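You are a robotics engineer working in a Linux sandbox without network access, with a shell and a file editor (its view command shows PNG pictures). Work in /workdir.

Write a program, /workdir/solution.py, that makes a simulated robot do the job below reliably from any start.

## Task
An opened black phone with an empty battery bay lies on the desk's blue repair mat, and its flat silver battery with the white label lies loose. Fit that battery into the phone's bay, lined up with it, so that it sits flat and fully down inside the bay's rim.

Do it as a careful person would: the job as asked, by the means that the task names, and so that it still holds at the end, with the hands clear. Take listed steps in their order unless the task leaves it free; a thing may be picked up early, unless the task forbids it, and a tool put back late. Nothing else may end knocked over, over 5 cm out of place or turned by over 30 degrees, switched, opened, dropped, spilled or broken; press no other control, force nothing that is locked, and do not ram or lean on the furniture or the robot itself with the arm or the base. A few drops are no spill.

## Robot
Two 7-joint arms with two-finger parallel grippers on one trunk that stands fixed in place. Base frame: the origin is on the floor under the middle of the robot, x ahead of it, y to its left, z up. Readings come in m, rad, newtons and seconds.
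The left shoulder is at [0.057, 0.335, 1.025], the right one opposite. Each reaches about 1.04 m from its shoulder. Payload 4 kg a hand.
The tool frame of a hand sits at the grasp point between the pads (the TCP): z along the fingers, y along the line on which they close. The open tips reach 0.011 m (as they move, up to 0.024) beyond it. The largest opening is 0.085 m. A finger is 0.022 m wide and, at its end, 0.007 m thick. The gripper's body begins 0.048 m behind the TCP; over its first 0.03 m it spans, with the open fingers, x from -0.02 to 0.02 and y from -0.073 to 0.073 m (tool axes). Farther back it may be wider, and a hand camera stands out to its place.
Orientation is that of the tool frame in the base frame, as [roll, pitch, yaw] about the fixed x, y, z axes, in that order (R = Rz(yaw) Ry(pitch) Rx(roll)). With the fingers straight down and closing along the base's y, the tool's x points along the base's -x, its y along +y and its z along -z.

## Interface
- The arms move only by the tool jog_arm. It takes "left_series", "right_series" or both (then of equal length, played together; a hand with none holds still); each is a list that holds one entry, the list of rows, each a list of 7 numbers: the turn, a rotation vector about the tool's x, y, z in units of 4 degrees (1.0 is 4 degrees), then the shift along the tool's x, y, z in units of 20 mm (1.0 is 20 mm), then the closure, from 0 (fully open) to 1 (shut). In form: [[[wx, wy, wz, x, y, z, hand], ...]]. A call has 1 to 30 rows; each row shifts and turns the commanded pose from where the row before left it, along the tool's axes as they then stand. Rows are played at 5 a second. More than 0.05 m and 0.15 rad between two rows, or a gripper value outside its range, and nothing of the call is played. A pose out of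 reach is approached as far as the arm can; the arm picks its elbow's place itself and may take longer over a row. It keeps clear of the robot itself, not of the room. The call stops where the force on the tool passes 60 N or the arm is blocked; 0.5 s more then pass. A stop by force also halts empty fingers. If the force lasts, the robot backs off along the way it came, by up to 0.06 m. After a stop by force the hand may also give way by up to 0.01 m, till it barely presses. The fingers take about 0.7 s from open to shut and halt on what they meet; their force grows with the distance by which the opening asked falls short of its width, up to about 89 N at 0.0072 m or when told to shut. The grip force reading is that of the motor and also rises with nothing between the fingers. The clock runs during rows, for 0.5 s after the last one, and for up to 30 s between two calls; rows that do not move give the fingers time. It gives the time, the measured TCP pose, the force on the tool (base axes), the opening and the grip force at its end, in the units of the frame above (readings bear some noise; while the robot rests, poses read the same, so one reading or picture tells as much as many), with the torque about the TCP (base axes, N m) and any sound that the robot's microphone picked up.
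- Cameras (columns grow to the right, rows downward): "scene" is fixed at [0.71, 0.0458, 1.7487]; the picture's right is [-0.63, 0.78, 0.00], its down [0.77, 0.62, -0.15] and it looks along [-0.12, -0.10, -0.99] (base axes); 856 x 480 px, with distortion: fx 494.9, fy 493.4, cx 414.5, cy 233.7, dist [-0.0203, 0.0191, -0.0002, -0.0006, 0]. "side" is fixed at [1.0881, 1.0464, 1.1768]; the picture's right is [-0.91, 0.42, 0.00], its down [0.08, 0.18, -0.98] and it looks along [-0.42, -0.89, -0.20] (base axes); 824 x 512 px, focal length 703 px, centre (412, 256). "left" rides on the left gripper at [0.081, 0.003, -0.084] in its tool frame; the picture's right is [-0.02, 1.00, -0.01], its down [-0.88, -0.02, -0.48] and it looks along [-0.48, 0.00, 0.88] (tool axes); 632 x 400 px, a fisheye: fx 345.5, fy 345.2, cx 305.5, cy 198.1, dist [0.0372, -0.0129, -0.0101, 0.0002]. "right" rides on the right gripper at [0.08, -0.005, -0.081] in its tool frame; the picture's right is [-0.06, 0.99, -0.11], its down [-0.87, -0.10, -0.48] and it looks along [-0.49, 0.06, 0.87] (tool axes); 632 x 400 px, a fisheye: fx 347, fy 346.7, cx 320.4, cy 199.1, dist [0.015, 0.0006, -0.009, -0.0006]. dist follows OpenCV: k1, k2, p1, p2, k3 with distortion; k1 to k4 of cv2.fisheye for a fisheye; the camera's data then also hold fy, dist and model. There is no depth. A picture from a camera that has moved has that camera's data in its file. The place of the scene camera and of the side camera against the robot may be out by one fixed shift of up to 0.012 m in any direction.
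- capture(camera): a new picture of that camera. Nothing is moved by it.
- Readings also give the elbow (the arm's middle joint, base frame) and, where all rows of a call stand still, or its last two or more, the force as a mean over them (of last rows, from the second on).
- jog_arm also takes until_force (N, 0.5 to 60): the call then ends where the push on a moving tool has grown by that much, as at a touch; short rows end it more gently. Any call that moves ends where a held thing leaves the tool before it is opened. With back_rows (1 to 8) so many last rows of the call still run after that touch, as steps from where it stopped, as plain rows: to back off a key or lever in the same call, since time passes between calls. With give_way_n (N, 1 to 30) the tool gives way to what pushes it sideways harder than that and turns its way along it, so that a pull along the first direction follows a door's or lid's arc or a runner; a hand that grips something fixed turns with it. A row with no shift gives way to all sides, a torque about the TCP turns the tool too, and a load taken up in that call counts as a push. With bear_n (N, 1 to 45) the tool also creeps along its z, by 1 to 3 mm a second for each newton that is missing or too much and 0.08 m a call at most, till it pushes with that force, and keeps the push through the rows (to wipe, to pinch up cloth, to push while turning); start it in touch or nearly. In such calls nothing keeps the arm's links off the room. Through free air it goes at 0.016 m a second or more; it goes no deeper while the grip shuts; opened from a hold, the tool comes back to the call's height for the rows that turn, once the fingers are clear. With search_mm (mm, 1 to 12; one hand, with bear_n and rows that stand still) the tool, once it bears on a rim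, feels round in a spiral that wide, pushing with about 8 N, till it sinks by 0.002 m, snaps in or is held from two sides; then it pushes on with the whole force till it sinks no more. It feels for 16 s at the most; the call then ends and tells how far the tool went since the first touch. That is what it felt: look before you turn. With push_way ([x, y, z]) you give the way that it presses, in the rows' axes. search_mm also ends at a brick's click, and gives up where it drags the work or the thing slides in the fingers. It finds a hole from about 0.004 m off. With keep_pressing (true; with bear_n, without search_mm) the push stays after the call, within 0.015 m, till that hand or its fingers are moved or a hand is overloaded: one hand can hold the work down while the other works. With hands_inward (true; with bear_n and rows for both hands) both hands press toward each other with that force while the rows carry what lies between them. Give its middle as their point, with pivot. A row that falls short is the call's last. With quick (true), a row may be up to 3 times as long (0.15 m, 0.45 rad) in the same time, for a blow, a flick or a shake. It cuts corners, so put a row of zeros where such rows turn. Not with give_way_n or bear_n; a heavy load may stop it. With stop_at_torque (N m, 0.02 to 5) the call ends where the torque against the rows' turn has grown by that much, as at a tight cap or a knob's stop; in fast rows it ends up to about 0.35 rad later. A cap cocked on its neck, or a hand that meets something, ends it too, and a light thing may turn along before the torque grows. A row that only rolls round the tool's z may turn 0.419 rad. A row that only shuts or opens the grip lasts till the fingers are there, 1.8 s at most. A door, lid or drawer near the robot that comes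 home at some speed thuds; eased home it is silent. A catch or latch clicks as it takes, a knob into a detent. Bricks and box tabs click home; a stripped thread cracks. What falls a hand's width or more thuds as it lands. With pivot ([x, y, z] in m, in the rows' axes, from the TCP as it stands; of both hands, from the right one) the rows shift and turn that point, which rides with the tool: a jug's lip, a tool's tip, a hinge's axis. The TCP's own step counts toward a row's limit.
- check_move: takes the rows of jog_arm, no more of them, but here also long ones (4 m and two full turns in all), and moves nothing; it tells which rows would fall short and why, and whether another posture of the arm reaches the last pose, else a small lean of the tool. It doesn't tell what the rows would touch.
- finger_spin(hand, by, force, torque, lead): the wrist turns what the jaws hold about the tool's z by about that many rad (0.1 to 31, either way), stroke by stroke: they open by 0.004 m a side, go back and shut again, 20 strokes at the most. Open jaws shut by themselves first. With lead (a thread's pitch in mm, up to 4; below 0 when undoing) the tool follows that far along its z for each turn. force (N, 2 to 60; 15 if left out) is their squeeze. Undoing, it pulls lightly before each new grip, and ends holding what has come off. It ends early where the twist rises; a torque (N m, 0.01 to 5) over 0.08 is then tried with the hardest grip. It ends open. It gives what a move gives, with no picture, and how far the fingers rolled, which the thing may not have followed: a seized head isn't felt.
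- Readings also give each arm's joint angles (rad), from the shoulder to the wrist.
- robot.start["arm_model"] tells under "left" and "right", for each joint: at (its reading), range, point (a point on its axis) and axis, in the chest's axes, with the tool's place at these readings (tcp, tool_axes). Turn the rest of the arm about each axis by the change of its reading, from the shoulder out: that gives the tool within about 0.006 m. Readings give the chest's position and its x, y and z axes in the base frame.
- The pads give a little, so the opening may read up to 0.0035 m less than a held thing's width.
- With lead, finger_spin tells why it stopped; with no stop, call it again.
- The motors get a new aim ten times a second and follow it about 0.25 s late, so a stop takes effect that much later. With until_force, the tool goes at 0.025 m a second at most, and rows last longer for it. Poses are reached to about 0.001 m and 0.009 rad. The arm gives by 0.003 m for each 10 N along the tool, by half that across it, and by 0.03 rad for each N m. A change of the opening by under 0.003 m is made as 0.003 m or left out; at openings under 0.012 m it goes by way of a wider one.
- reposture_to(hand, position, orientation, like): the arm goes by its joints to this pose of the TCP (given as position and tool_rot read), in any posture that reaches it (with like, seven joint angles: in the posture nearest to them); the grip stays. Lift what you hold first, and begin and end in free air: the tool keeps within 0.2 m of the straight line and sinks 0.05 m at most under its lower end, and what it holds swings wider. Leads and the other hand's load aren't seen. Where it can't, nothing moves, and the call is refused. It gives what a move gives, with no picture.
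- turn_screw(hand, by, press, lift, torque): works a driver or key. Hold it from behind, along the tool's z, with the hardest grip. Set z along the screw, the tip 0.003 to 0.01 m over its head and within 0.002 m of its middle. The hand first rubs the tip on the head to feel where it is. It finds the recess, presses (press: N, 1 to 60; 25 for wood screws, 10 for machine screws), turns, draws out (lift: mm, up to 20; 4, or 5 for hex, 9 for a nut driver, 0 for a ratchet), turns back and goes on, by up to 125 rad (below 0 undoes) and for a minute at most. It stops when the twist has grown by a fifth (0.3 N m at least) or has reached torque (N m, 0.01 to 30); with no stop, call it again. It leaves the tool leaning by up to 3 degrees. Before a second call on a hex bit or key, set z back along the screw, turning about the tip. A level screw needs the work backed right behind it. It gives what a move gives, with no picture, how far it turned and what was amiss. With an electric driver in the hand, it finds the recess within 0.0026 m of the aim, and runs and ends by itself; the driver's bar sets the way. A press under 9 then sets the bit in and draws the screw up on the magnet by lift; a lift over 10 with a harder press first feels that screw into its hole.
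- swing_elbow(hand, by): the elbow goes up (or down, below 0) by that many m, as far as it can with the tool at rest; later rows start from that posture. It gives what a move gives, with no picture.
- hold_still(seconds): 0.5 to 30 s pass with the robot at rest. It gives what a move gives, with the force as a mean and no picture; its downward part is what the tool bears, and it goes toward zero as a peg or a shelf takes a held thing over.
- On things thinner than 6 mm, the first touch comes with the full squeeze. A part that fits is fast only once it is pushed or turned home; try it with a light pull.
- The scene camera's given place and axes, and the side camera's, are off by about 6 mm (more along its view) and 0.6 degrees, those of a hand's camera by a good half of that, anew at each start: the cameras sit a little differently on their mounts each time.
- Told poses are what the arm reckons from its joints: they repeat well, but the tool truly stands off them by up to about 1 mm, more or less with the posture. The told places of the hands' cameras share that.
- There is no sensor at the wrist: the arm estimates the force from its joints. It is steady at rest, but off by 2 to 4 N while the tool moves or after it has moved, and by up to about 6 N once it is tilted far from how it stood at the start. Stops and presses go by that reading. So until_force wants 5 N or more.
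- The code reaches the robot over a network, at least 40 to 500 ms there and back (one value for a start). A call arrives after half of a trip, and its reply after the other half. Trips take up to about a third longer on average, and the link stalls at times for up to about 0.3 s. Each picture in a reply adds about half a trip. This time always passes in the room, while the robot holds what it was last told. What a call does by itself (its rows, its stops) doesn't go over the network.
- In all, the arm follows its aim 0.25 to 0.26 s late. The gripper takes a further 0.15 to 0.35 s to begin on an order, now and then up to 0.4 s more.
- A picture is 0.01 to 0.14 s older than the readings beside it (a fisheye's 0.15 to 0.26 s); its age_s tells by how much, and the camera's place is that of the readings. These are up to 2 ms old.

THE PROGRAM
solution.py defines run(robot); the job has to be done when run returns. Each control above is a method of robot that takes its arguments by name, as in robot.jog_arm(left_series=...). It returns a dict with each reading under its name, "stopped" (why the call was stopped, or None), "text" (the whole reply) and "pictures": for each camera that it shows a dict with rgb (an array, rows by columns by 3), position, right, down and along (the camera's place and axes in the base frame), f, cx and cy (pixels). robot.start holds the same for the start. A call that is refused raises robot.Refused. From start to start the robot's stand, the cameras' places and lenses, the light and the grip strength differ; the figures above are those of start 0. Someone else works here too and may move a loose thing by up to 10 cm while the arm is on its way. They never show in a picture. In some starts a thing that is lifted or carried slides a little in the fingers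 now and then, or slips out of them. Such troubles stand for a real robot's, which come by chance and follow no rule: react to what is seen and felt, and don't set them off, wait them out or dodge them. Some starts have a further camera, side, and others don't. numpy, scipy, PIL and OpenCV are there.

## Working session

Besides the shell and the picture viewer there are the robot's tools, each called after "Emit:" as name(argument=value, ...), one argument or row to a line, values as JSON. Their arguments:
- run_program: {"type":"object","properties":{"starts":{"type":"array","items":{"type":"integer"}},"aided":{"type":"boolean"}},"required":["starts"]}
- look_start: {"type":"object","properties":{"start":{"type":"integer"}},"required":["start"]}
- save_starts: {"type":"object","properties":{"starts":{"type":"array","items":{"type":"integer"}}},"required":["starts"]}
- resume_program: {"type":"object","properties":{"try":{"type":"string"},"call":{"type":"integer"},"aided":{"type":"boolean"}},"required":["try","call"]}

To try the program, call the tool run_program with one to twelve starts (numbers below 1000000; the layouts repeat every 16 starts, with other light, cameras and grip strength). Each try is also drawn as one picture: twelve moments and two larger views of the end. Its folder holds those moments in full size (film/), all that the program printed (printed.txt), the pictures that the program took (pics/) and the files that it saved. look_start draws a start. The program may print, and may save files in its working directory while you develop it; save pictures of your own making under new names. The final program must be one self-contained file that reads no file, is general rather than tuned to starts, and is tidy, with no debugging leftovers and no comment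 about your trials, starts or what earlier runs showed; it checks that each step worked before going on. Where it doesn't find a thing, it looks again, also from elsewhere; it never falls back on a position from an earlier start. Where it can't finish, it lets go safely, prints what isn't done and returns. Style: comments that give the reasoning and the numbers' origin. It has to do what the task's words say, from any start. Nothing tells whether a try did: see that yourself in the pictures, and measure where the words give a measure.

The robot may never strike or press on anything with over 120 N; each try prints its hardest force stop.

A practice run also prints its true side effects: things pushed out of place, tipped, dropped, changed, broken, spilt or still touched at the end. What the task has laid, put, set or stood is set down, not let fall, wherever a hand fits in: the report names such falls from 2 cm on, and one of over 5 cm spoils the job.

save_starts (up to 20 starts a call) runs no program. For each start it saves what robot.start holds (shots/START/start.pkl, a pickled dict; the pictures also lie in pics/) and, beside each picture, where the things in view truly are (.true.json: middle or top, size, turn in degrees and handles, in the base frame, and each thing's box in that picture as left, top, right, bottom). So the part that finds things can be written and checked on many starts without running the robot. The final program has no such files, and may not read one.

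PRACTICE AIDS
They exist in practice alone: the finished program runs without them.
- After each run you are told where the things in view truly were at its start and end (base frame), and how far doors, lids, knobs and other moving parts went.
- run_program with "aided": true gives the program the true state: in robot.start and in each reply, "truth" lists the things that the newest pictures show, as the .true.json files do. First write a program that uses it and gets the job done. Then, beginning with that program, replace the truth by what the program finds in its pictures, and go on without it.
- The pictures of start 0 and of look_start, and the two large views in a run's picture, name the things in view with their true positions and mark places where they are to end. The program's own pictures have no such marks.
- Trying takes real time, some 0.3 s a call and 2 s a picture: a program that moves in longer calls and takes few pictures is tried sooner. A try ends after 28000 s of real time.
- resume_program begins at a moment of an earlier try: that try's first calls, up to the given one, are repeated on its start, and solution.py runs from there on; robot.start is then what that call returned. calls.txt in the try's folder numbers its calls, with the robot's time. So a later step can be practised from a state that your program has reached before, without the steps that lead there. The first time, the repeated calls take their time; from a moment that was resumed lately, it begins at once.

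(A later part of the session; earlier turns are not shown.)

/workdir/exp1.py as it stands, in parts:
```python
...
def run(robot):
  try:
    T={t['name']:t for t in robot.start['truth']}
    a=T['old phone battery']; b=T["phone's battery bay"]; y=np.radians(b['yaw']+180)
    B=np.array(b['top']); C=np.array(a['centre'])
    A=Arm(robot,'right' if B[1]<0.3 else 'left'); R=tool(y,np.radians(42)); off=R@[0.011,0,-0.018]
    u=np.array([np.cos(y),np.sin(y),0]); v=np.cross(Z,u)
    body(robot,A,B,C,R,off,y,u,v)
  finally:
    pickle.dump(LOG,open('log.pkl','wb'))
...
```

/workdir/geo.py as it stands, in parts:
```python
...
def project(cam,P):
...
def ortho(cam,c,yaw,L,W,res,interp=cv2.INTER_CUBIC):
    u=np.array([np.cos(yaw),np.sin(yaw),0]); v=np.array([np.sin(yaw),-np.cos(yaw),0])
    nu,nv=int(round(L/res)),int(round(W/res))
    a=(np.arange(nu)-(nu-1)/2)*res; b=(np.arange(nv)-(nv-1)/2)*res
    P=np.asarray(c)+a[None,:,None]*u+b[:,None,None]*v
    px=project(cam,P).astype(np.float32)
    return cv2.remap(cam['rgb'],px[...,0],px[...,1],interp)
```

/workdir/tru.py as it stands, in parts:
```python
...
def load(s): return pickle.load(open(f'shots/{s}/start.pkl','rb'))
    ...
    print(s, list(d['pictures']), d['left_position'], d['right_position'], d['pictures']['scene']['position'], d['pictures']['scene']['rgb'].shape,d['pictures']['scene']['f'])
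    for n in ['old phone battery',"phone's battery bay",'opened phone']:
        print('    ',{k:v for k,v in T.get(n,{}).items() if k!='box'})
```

View /workdir/pics/t.png

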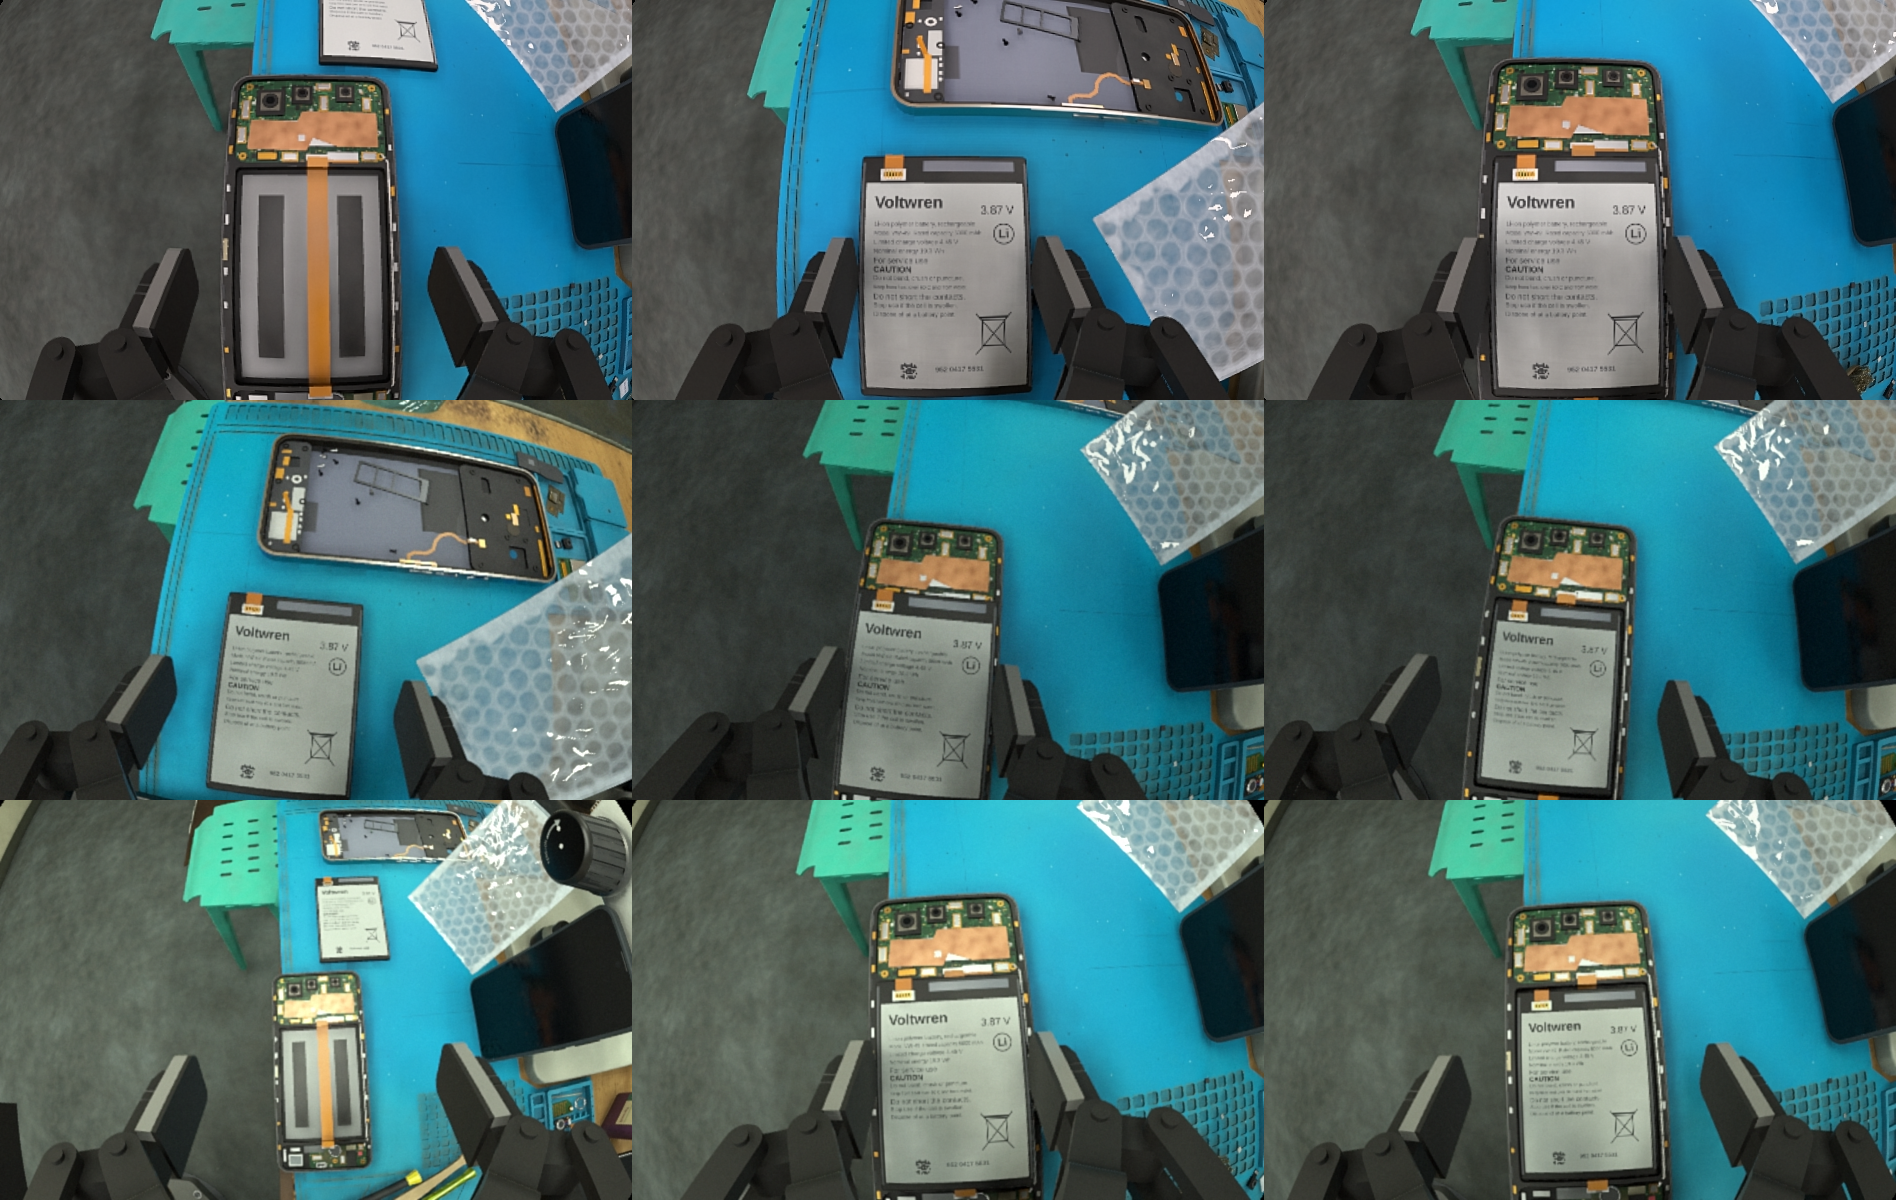

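```bash
cd /workdir; cat > data.py <<'E'
import pickle,numpy as np
def runlog(d): return [e for e in pickle.load(open(f'runs/{d}/log.pkl','rb')) if 'pic' in e]
def T(e): return {t['name']:t for t in e['truth']}
def scale(L):
    for e in L:
        if 'silicone repair mat' in T(e): return T(e)['silicone repair mat']['size'][0]/0.45
E
python3 - <<'E'
from data import *; from geo import *
for s in (1,2,3,4,5,6,7,11):
    L=runlog(f'008_start{s}'); k=scale(L); t=T(L[1])
    print(s,round(k,4),[np.round(np.array(t[n]['size'])/k*1e3,1) for n in ('opened phone',"phone's battery bay")],np.round(np.array(T(L[0])['old phone battery']['size'])/k*1e3,1), round([e for e in L if e['tag']=='grip'][0]['w']/k*1e3,1))
L=runlog('008_start11'); k=scale(L)
def grid(im,Lx,Wy,r):
    im=im.copy(); h,w=im.shape[:2]
    for x in range(-100,101,10):
        c=int(round((w-1)/2+(x-Lx)/r)); cv2.line(im,(c,0),(c,12),(255,255,0),1); cv2.line(im,(c,h-12),(c,h),(255,255,0),1); cv2.putText(im,str(x),(c+2,24),0,0.45,(255,255,0))
    for y in range(-40,41,10):
        c=int(round((h-1)/2-y/r)); cv2.line(im,(0,c),(12,c),(255,255,0),1); cv2.putText(im,str(y),(14,c+4),0,0.45,(255,255,0))
    return im
e=[e for e in L if e['tag']=='B20'][0]; b=T(e)["phone's battery bay"]; y=np.radians(b['yaw']+180); u=np.array([np.cos(y),np.sin(y),0])
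g=lambda a:(255*(a/255.)**0.6).astype(np.uint8)
a=grid(g(ortho(e['pic'],np.array(b['top'])+0.011*k*u+[0,0,0.004],y,0.18*k,0.085*k,0.0001*k)),11,0,0.1)
e=[e for e in L if e['tag']=='C5'][0]; b=T(e)["old phone battery"]
c=grid(g(ortho(e['pic'],np.array(b['centre'])+[0,0,0.0027],y,0.11*k,0.075*k,0.0001*k)),0,0,0.1)
e=[e for e in L if e['tag']=='Bv'][7]; b=T(e)["phone's battery bay"]
d=grid(g(ortho(e['pic'],np.array(b['top'])-0.05*k*u+[0,0,0.004],y,0.07*k,0.075*k,0.0001*k)),-50,0,0.1)
cv2.imwrite('pics/t.png',np.vstack([a,np.hstack([c,d])])[:,:,::-1])
E
```

```text
1 1.0533 [array([164.2,  75. ,  10.4]), array([93. , 65.5])] [90.2 62.7  5.7] 63.1
2 1.0756 [array([163.6,  75.3,  10.2]), array([93. , 65.1])] [90.2 63.2  5.6] 62.8
3 1.0756 [array([163.6,  75.3,  10.2]), array([93. , 65.1])] [90.2 63.2  5.6] 62.8
4 0.9289 [array([163.6,  75.4,  10.8]), array([92.6, 65.7])] [90.4 63.5  5.4] 62.7
5 0.9511 [array([164. ,  74.6,  10.5]), array([92.5, 65.2])] [90.4 63.1  5.3] 63.2
6 0.9244 [array([164.4,  74.6,  10.8]), array([93. , 64.9])] [89.8 62.7  5.4] 62.7
7 1.0467 [array([164.3,  74.5,  10.5]), array([92.7, 65. ])] [89.8 63.1  5.7] 50.8
11 0.9267 [array([164. ,  75.5,  10.8]), array([92.8, 65.8])] [89.6 62.6  5.4] 62.9
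```

View /workdir/pics/t.png

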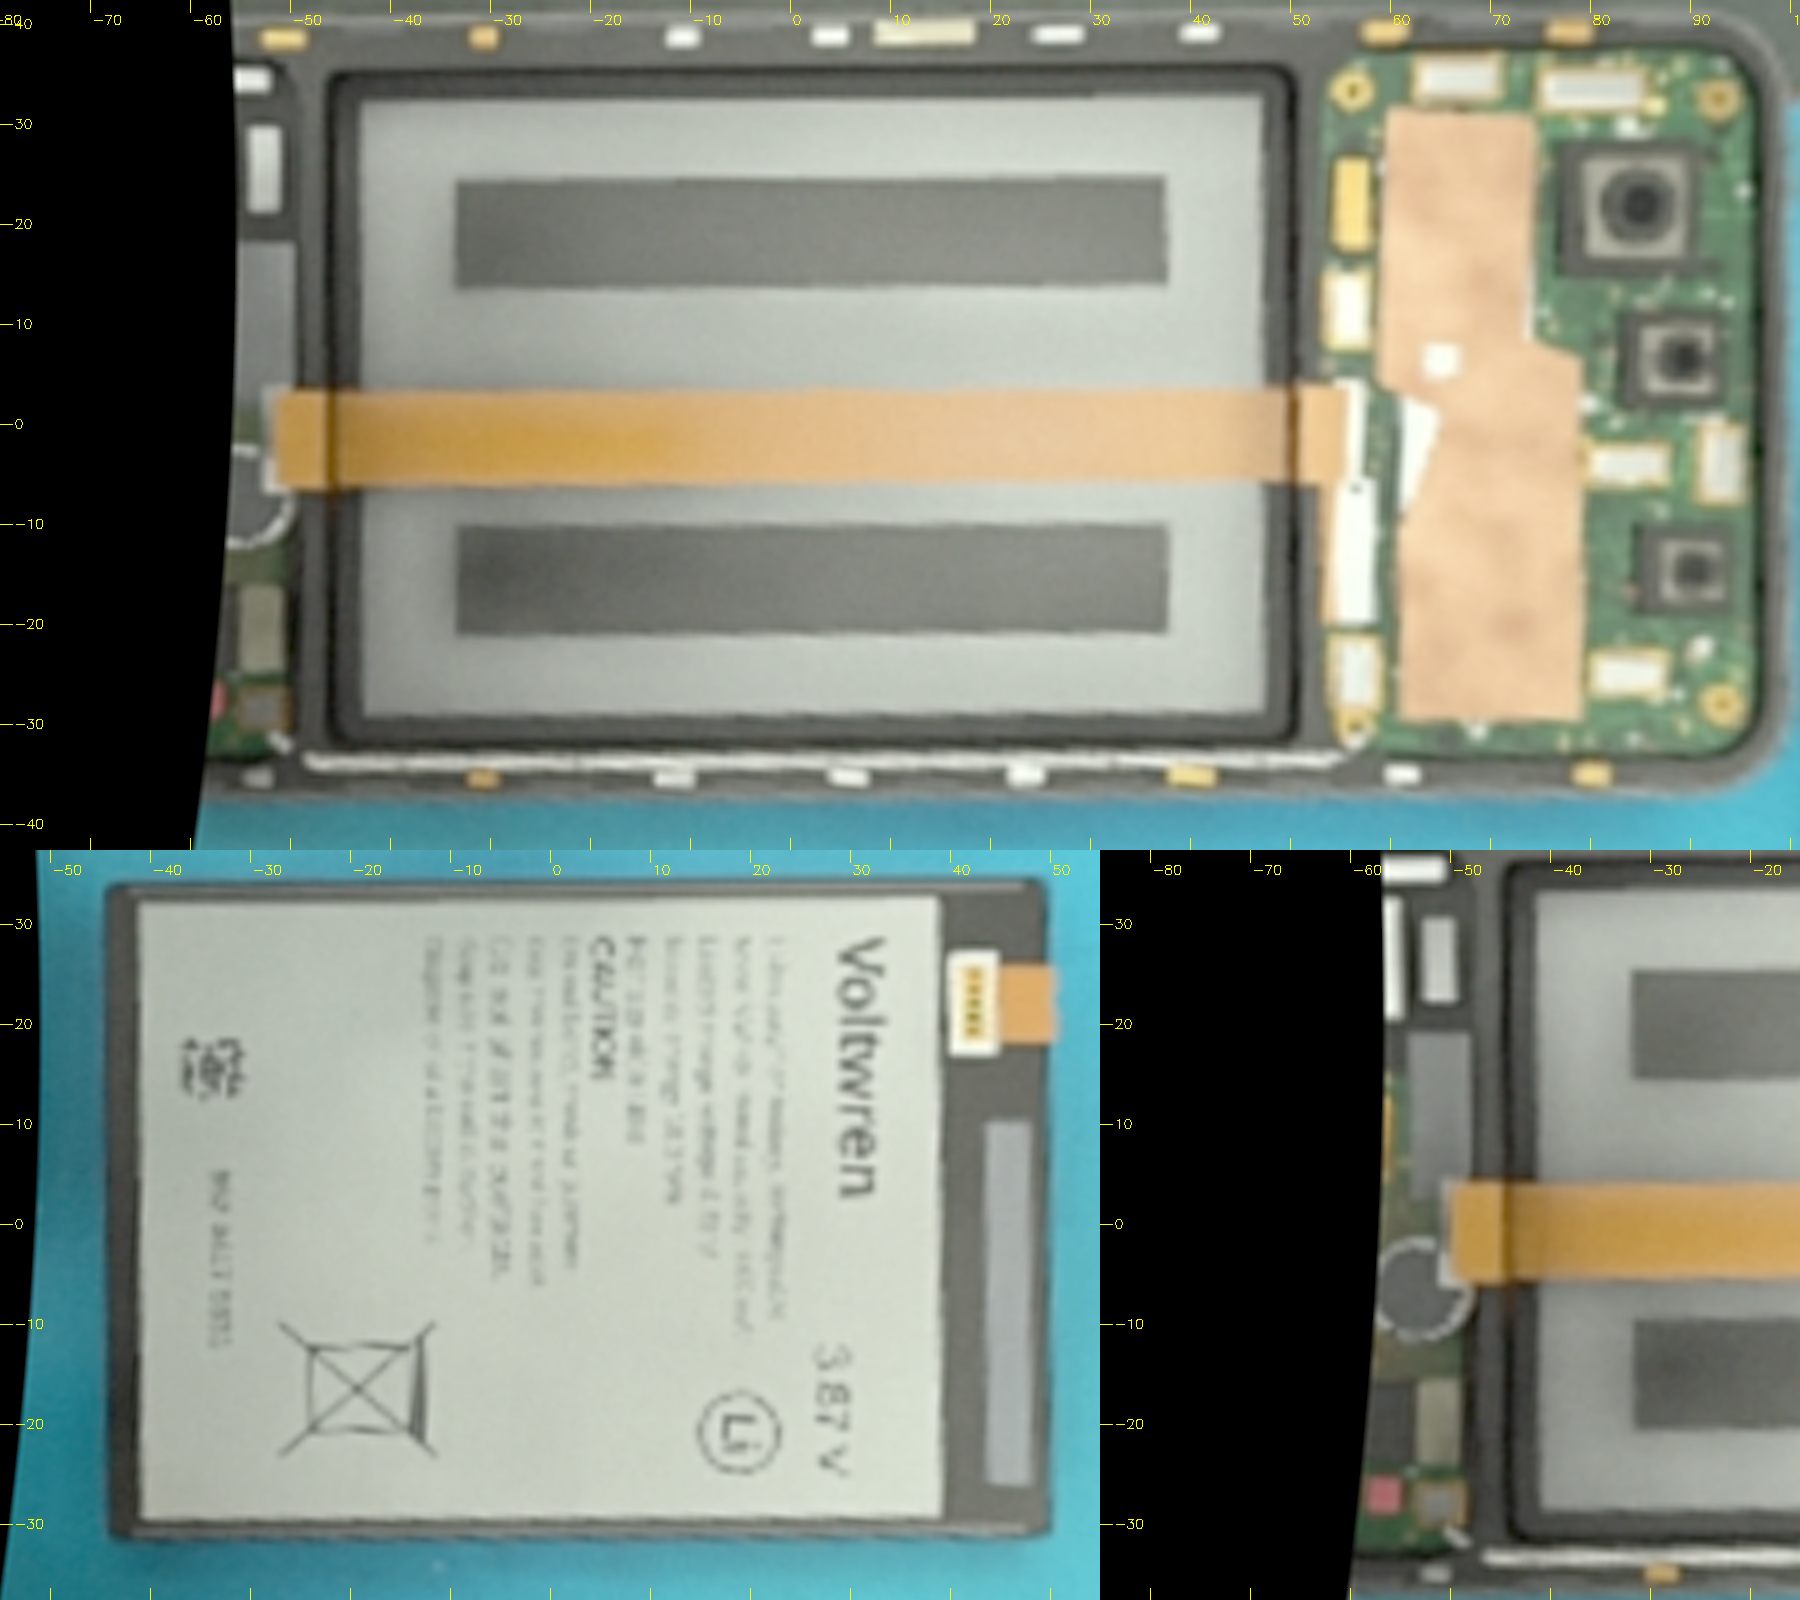

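```bash
cd /workdir; cat > ba.py <<'E'
import numpy as np, cv2, pickle, sys
from data import *; from geo import project
from scipy.spatial.transform import Rotation as Ro
from scipy.ndimage import map_coordinates
from scipy.optimize import least_squares
MAT,BLACK,GREY,DARK,ORANGE,GREEN,COPPER,WHITE,GOLD=map(np.array,[(0,160,215),(35,35,35),(160,160,160),(70,70,70),(225,150,70),(30,80,40),(225,165,120),(220,220,220),(225,175,80)])
def P(n,a,b,c,d,z,ci,co,s=None):
    s=1.035*(0.155-0.0063)/(0.155-z*1e-3)*10
    return [n,np.array([(a-811.5)/s,(b-811.5)/s,(406-d)/s,(406-c)/s,z]),ci,co]
phone=[P('floor',361,1262,97,715,2.6,GREY,BLACK),P('s1',456,1167,178,287,2.6,DARK,GREY),P('s2',456,1168,524,634,2.6,DARK,GREY),
 P('ribbon',361,1262,387,486,2.6,ORANGE,GREY),P('shA',1383,1535,112,340,9,COPPER,GREEN),P('shB',1400,1582,356,720,9,COPPER,GREEN)]
for i,b in enumerate([(1415,1500,56,98),(1540,1648,70,110),(1590,1668,445,487),(1698,1745,424,504),(1592,1668,650,696),(1335,1370,158,250),(1325,1370,268,348),(1333,1380,635,710)]): phone.append(P('chip%d'%i,*b,8.5,WHITE,GREEN))
for i,(a,b) in enumerate([(262,306),(471,497),(667,699),(813,849),(1033,1083),(1181,1220),(1363,1408),(1547,1592)]): phone.append(P('L%d'%i,a,b,27,45,10,WHITE,BLACK))
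for i,(a,b) in enumerate([(468,498),(655,694),(830,868),(1007,1044),(1168,1215),(1386,1419),(1575,1610)]): phone.append(P('R%d'%i,a,b,767,785,10,WHITE,BLACK))
def Q(n,a,b,c,d,z,ci,co): return [n,np.array([(a-578)/10.4,(b-578)/10.4,(1209-d)/10.4,(1209-c)/10.4,z]),ci,co]
batt=[Q('label',140,941,899,1518,5.5,GREY,BLACK),Q('body',108,1048,880,1538,4.5,BLACK,MAT),Q('plug',949,998,951,1055,6,WHITE,BLACK),Q('tab',998,1054,966,1043,6,ORANGE,BLACK),Q('bar',987,1031,1121,1485,5.5,GREY,BLACK)]
SKIP={'ribbon':(0,1),'shA':(2,),'shB':(3,),'tab':(0,1),'plug':(1,),'chip2':(0,)}
def layout(model):
    I=[];S=[];F=[]
    for i,(n,b,ci,co) in enumerate(model):
        for s in range(4):
            if s in SKIP.get(n,()): continue
            L=b[3]-b[2] if s<2 else b[1]-b[0]; m=max(1,int(L/2.5))
            for f in (np.arange(m)+.5)/m: I.append(i);S.append(s);F.append(f)
    I,S,F=map(np.array,(I,S,F))
    W=np.array([(m[2]-m[3])/np.linalg.norm(m[2]-m[3]) for m in model])[I]
    N=np.array([[-1,0,0],[1,0,0],[0,-1,0],[0,1,0]],float)[S]
    return I,S,F,W,N
def points(B,I,S,F):
    b=B[I]; e=b[np.arange(len(I)),S]
    return np.stack([np.where(S<2,e,b[:,0]+F*(b[:,1]-b[:,0])),np.where(S<2,b[:,2]+F*(b[:,3]-b[:,2]),e),b[:,4]],1)
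def proj(v,X,x=None):
    x=v['x'] if x is None else x
    return project(v['pic'],Ro.from_rotvec(x[3:6]).apply(X*1e-3*v['k'])+x[:3])
def measure(v,X,N,W,r):
    p=proj(v,X); t=proj(v,X+0.1*np.cross([0,0,1],N))-p; t/=np.linalg.norm(t,axis=1)[:,None]
    n=np.stack([t[:,1],-t[:,0]],1); n*=np.sign(np.sum(n*(proj(v,X+0.1*N)-p),1))[:,None]
    d=np.arange(-r-1,r+1.01,0.5); q=(p[:,None]+d[None,:,None]*n[:,None]).astype(np.float32)
    pr=np.einsum('ijk,ik->ij',cv2.remap(v['im'],q[...,0],q[...,1],cv2.INTER_CUBIC,borderMode=cv2.BORDER_REPLICATE),W)
    g=pr[:,:-2]-pr[:,2:]; j=g[:,1:-1].argmax(1)+1; i=np.arange(len(p)); a,b,c=g[i,j-1],g[i,j],g[i,j+1]
    o=d[j+1]+0.25*(a-c)/np.minimum(a-2*b+c,-1e-6)
    ok=(b>6)&(b>=a)&(b>=c)&(p>3).all(1)&(p<[628,396]).all(1)
    return p+o[:,None]*n,n,ok
def fit(v,X,N,W,use):
    for r in (12,8,5,3,2,2):
        m,n,ok=measure(v,X,N,W,r); ok&=use
        f=lambda x:np.r_[np.sum((proj(v,X[ok],x)-m[ok])*n[ok],1)+x[6],(x-v['x'])*[100,100,100,30,30,30,0],x[6]*(100 if r>3 else 1)]
        v['x']=least_squares(f,v['x'],loss='cauchy',f_scale=r/5,x_scale=[1e-3]*3+[1e-2]*3+[1]).x
    res=np.sum((proj(v,X)-m)*n,1)+v['x'][6]; v['m'],v['n'],v['ok']=m,n,ok&(abs(res)<1.5); v['res']=res
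for name,model,tags,tn in (('phone',phone,('B20','Bv','B120'),"phone's battery bay"),('batt',batt,('C60','C15','C5','Cv'),'old phone battery')):
    V=[]
    for s in (1,2,3,4,5,6,7,11):
        L=runlog(f'008_start{s}'); k=scale(L)
        for e in L:
            if e['tag'] in tags:
                t=T(e)[tn]; c=np.array(t.get('top',t.get('centre')))-[0,0,0.0027]
                V.append(dict(s=s,tag=e['tag'],pic=e['pic'],k=k,c=c,R=e['R'],x=np.r_[c,0,0,np.radians(t['yaw']+180),0],im=cv2.GaussianBlur(e['pic']['rgb'].astype(np.float32),(0,0),0.7)))
    B=np.array([m[1] for m in model]); I,S,F,W,N=layout(model); B0=B.copy()
    for it in range(5):
        X=points(B,I,S,F)
        for v in V:
            if it==0: fit(v,X,N,W,I<6); fit(v,X,N,W,I<6)
            fit(v,X,N,W,I>=0)
        U=[v for v in V if v['ok'].mean()>0.6]
        # linearised joint solve with the poses eliminated
        H=np.zeros((B.size,B.size)); g=np.zeros(B.size)
        for v in U:
            if v['tag']=='B120': continue
            ok=v['ok']; r=lambda X,x:(np.sum((proj(v,X,x)-v['m'])*v['n'],1)+x[6])[ok]; r0=r(X,v['x']); w=1/np.sqrt(1+(r0/0.4)**2)
            Jp=np.stack([(r(X,v['x']+1e-6*d)-r0)/1e-6 for d in np.eye(7)],1)*w[:,None]
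            Jb=np.zeros((ok.sum(),B.size))
            for c in range(5): Jb[np.arange(ok.sum()),I[ok]*5+c]=(r(points(B+1e-3*np.eye(5)[c],I,S,F),v['x'])-r0)/1e-3*w
            Jb-=Jp@np.linalg.lstsq(Jp,Jb,rcond=None)[0]; H+=Jb.T@Jb; g+=Jb.T@(r0*w)
        pw=np.full(B.shape,0.02); pw[0]=[0.02,0.02,1e4,1e4,1e4]; pw=pw.ravel()
        B=B-np.linalg.solve(H+np.diag(pw),g+pw*(B-B0).ravel()).reshape(B.shape)
        print(name,it,len(U),len(V),np.mean([np.std(v['res'][v['ok']]) for v in U]))
    for m,b in zip(model,B): print(m[0],np.round(b,2))
    for s in (1,2,3,4,5,6,11):
        a=[v for v in U if v['s']==s and v['tag'] in('B120','C60')][0]; b=[v for v in U if v['s']==s and v['tag'] in('B20','C5')][0]
        h=lambda v:v['pic']['position'][2]-v['x'][2]
        print(s,'scale %.4f'%((a['pic']['position'][2]-b['pic']['position'][2])/(h(a)-h(b))),'err tool',np.round(b['R'].T@(b['x'][:3]-b['c'])*1e3,1),'tilt',np.round(np.degrees(Ro.from_rotvec(b['x'][3:6]).as_matrix()[:2,2]),2),'bloom',np.round([a['x'][6],b['x'][6]],2))
    pickle.dump((model,B),open(f'ba_{name}.pkl','wb'))
E
time python3 ba.py
```

```text
phone 0 32 32 0.4407861200743256
phone 1 32 32 0.287916014360567
phone 2 32 32 0.2652021787768169
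phone 3 32 32 0.26093404412172194
phone 4 32 32 0.26079889990029026
floor [-45.39  44.24 -30.6   30.6    2.6 ]
s1 [-36.06  34.9   11.74  22.81   2.57]
s2 [-36.09  34.91 -22.77 -11.68   2.65]
ribbon [-44.61  44.63  -7.63   1.58   2.57]
shA [54.65 69.26  6.28 27.97  6.84]
shB [ 56.13  73.69 -30.59   4.71   7.01]
chip0 [58.16 66.17 29.6  33.67  6.11]
chip1 [70.28 80.26 28.55 32.44  6.01]
chip2 [74.1  82.62 -8.03 -4.1   5.8 ]
chip3 [85.66 90.06 -9.64 -1.09  5.99]
chip4 [ 75.36  82.21 -28.42 -24.32   5.89]
chip5 [50.39 53.53 15.09 23.57  6.22]
chip6 [49.38 53.55  5.55 12.8   5.97]
chip7 [ 49.69  54.5  -29.22 -22.69   6.11]
L0 [-53.61 -49.32  34.8   36.62   7.57]
L1 [-33.22 -30.71  34.82  36.53   7.62]
L2 [-14.35 -11.32  34.83  36.55   7.56]
L3 [-0.33  3.18 34.83 36.52  7.57]
L4 [21.05 25.58 34.83 36.57  7.5 ]
L5 [35.2  38.64 34.85 36.58  7.47]
L6 [52.59 56.8  34.79 36.54  7.45]
L7 [70.33 74.7  34.8  36.51  7.33]
R0 [-34.04 -31.09 -36.48 -33.49   7.65]
R1 [-15.89 -12.09 -36.54 -33.55   7.5 ]
R2 [  1.03   4.69 -36.55 -33.51   7.54]
R3 [ 18.07  21.73 -36.5  -33.49   7.56]
R4 [ 33.51  37.99 -36.45 -33.44   7.7 ]
R5 [ 54.56  57.67 -36.48 -34.74   7.6 ]
R6 [ 72.8   75.88 -36.44 -34.72   7.6 ]
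1 scale 0.9986 err tool [-2.1  0.6  2.9] tilt [ 0.23 -0.5 ] bloom [-0.11 -0.16]
2 scale 0.9860 err tool [-3.  -1.   4.8] tilt [ 0.05 -0.45] bloom [-0.02 -0.13]
3 scale 0.9915 err tool [-4.4 -0.6  1.5] tilt [ 0.51 -0.53] bloom [-0.04 -0.11]
4 scale 1.0035 err tool [-2.  -0.4  1.8] tilt [ 0.25 -0.13] bloom [-0.03 -0.11]
5 scale 0.9854 err tool [-5.4 -1.5  0.3] tilt [-0.   -0.32] bloom [-0.06 -0.12]
6 scale 0.9805 err tool [1.8 1.  2.4] tilt [ 0.04 -0.36] bloom [-0.02 -0.09]
11 scale 1.0013 err tool [ 5.3 -1.7 -2.1] tilt [ 0.06 -0.37] bloom [-0.02 -0.1 ]
batt 0 32 34 0.6581554618351376
batt 1 33 34 0.30779682162685607
batt 2 33 34 0.255651538894308
batt 3 33 34 0.25100810236110405
batt 4 33 34 0.25099633066329397
label [-41.79  35.16 -29.71  29.81   5.5 ]
body [-45.75  46.23 -32.5   32.53   3.96]
plug [35.15 40.39 13.9  24.66  6.03]
tab [40.4  45.79 15.15 23.37  5.64]
bar [ 38.6   43.71 -26.67   8.64   5.71]
1 scale 0.9903 err tool [-3.   1.4  1.4] tilt [-0.28 -0.23] bloom [-0.75 -1.17]
2 scale 0.9963 err tool [-4.7 -1.   6. ] tilt [-0.02 -0.2 ] bloom [-0.78 -1.04]
3 scale 0.9560 err tool [-2.9  0.   0.3] tilt [ 0.09 -0.37] bloom [-0.82 -1.16]
4 scale 0.9704 err tool [-1.9  0.7  0.8] tilt [-0.06 -0.07] bloom [-0.7  -1.02]
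5 scale 0.9288 err tool [-4.5 -1.2 -0.5] tilt [-0.32 -0.09] bloom [-0.7  -0.96]
6 scale 0.9515 err tool [1.3 0.1 1.9] tilt [ 0.24 -0.26] bloom [-0.58 -0.87]
11 scale 0.9786 err tool [ 6.1 -1.4 -3.6] tilt [-0.26 -0.6 ] bloom [-0.7  -0.99]
real	0m16.656s
user	0m17.131s
sys	0m0.310s
```

```bash
cd /workdir; sed -i 's/x\[6\]\*(100 if r>3 else 1)/x[6]*1000/; s/for d in np.eye(7)\]/for d in np.eye(7)[:6]]/' ba.py
sed -i "s/^SKIP={'ribbon'/SKIP={**{'R%d'%i:(3,) for i in range(5)},'ribbon'/" ba.py
cat >> ba.py <<'E'
pm,PB=pickle.load(open('ba_phone.pkl','rb')); bm,BB=pickle.load(open('ba_batt.pkl','rb'))
def pose(model,B,e,k,c,yaw,use):
    I,S,F,W,N=layout(model); X=points(B,I,S,F)
    v=dict(pic=e['pic'],k=k,x=np.r_[c,0,0,yaw,0],im=cv2.GaussianBlur(e['pic']['rgb'].astype(np.float32),(0,0),0.7))
    for i in range(2): fit(v,X,N,W,use(I))
    return v['x'],v['ok'].sum()/use(I).sum()
for s in (1,2,3,4,5,6,11):
    L=runlog(f'008_start{s}'); k=scale(L); g=lambda t:[e for e in L if e['tag']==t][0]
    e=g('B20'); t=T(e)["phone's battery bay"]; y=np.radians(t['yaw']+180)
    xp,_=pose(pm,PB,e,k,np.array(t['top'])-[0,0,0.0027],y,lambda I:I<6)
    xp,_=pose(pm,PB,e,k,xp[:3],xp[5],lambda I:I>=0)
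    e=g('C15'); xb,_=pose(bm,BB,e,k,np.array(T(e)['old phone battery']['centre'])-[0,0,0.0027],y,lambda I:I>=0)
    out=[s,'dz mat %.1f'%((xb[2]-xp[2])*1e3)]
    for tag,h in (('rim',0.01),('after',0.003)):
        a,qa=pose(pm,PB,g(tag),k,xp[:3],xp[5],lambda I:I>=4); b,qb=pose(bm,BB,g(tag),k,xp[:3]+[0,0,h],xp[5],lambda I:I!=1)
        Ra=Ro.from_rotvec(a[3:6]); out+=[tag,np.round((a-xp)[:3]*1e3,1),np.round(Ra.inv().apply(b[:3]-a[:3])/k*1e3,1),np.round(np.degrees((Ra.inv()*Ro.from_rotvec(b[3:6])).as_rotvec()),1)]
    print(*out)
E
python3 ba.py | grep -v -E "^(phone|batt) [0-3]" | cut -c1-150 | sed 's/ bloom.*//'
```

```text
phone 4 32 32 0.2607651164334802
floor [-45.44  44.22 -30.6   30.6    2.6 ]
s1 [-36.09  34.86  11.79  22.79   2.62]
s2 [-36.13  34.88 -22.76 -11.75   2.64]
ribbon [-44.63  44.6   -7.6    1.54   2.59]
shA [54.71 69.25  6.24 27.95  6.94]
shB [ 56.21  73.69 -30.58   4.71   7.07]
chip0 [58.25 66.17 29.67 33.66  6.17]
chip1 [70.41 80.29 28.63 32.44  6.01]
chip2 [74.1  82.63 -8.   -4.17  5.83]
chip3 [85.75 90.04 -9.62 -1.15  6.09]
chip4 [ 75.44  82.18 -28.39 -24.41   5.98]
chip5 [50.47 53.52 15.15 23.54  6.28]
chip6 [49.46 53.53  5.6  12.76  6.03]
chip7 [ 49.76  54.48 -29.22 -22.78   6.15]
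L0 [-53.67 -49.48  34.88  36.61   7.63]
L1 [-33.26 -30.84  34.92  36.54   7.65]
L2 [-14.34 -11.41  34.91  36.54   7.62]
L3 [-0.32  3.11 34.91 36.52  7.6 ]
L4 [21.09 25.53 34.89 36.56  7.56]
L5 [35.26 38.61 34.93 36.57  7.54]
L6 [52.66 56.77 34.86 36.52  7.56]
L7 [70.41 74.7  34.87 36.48  7.44]
R0 [-34.02 -31.19 -36.48 -34.01   7.7 ]
R1 [-15.9  -12.16 -36.54 -34.01   7.57]
R2 [  1.03   4.64 -36.54 -34.01   7.62]
R3 [ 18.08  21.68 -36.49 -34.01   7.68]
R4 [ 33.52  37.95 -36.44 -34.01   7.8 ]
R5 [ 54.64  57.65 -36.49 -34.84   7.61]
R6 [ 72.91  75.9  -36.44 -34.82   7.63]
1 scale 0.9968 err tool [-2.3  0.6  3.2] tilt [ 0.21 -0.51]
2 scale 0.9865 err tool [-3.2 -1.   5.1] tilt [ 0.01 -0.41]
3 scale 0.9909 err tool [-4.5 -0.6  1.8] tilt [ 0.48 -0.48]
4 scale 1.0035 err tool [-2.1 -0.4  2. ] tilt [ 0.22 -0.13]
5 scale 0.9841 err tool [-5.5 -1.5  0.5] tilt [-0.03 -0.27]
6 scale 0.9802 err tool [1.7 1.  2.6] tilt [-0.02 -0.33]
11 scale 1.0014 err tool [ 5.1 -1.7 -1.8] tilt [ 0.02 -0.35]
batt 4 34 34 0.2519180843100597
label [-42.26  34.93 -29.71  29.81   5.5 ]
body [-46.27  46.15 -32.53  32.57   3.97]
plug [35.84 40.38 14.6  24.6   6.02]
tab [40.37 45.75 15.85 23.24  5.79]
bar [ 39.38  43.62 -26.63   8.33   5.66]
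1 scale 0.9803 err tool [-4.2  1.5  3.2] tilt [-0.23 -0.18]
2 scale 0.9823 err tool [-5.8 -1.1  7.8] tilt [ 0.06 -0.1 ]
3 scale 0.9435 err tool [-4.2  0.   2.1] tilt [ 0.12 -0.24]
4 scale 0.9581 err tool [-3.1  0.7  2.6] tilt [ 0.07 -0.06]
5 scale 0.9152 err tool [-5.8 -1.3  1.2] tilt [-0.26 -0.05]
6 scale 0.9411 err tool [0.3 0.2 3.4] tilt [ 0.19 -0.11]
11 scale 0.9654 err tool [ 5.1 -1.4 -1.9] tilt [-0.23 -0.51]
1 dz mat -1.3 rim [ 0.2 -0.6  0.7] [-0.5 -0.4  5.5] [-1.  -0.2  0. ] after [ 0.3 -0.8  0.3] [-1.  -0.1  0.4] [-0.6  0.1 -0.1]
2 dz mat -2.8 rim [-0.2  0.3 -0.7] [ 0.2 -0.3  5.5] [-0.5  0.2  0. ] after [-0.3  0.6 -1. ] [-0.4 -0.4  0.8] [-0.4  0.1  0. ]
3 dz mat -2.7 rim [ 0.8 -0.6 -0.2] [0.2 0.5 5.7] [-1.1  0.7  0.1] after [ 0.5 -0.4 -0.2] [-0.2  0.5  0.5] [-0.8  0.7  0.3]
4 dz mat -2.0 rim [0.7 0.1 0.8] [ 0.5 -0.5  6.2] [-0.3  0.1 -0. ] after [ 0.6 -0.1  0.4] [-0.   0.   0.3] [-0.2 -0.1 -0.1]
5 dz mat -2.6 rim [ 0.4  0.6 -0.3] [-0.3  0.5  6.4] [-0.6  0.1 -0.2] after [ 0.2  0.4 -0.7] [-0.2  0.2  0.2] [-0.6  0.3  0.6]
6 dz mat -3.1 rim [-1.5  0.2 -1.1] [ 0.6 -0.9  6.9] [-0.6  0.2 -0.1] after [-1.7  0.3 -1.3] [0.2 0.6 0.7] [-0.5  0.3  0.2]
11 dz mat -1.7 rim [-0.3  0.7  1.4] [-0.9  0.8  6.9] [-0.8  0.1 -0. ] after [-0.7  0.8  1. ] [-1.1  0.3  0.4] [-0.5  0.4 -0.2]
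```

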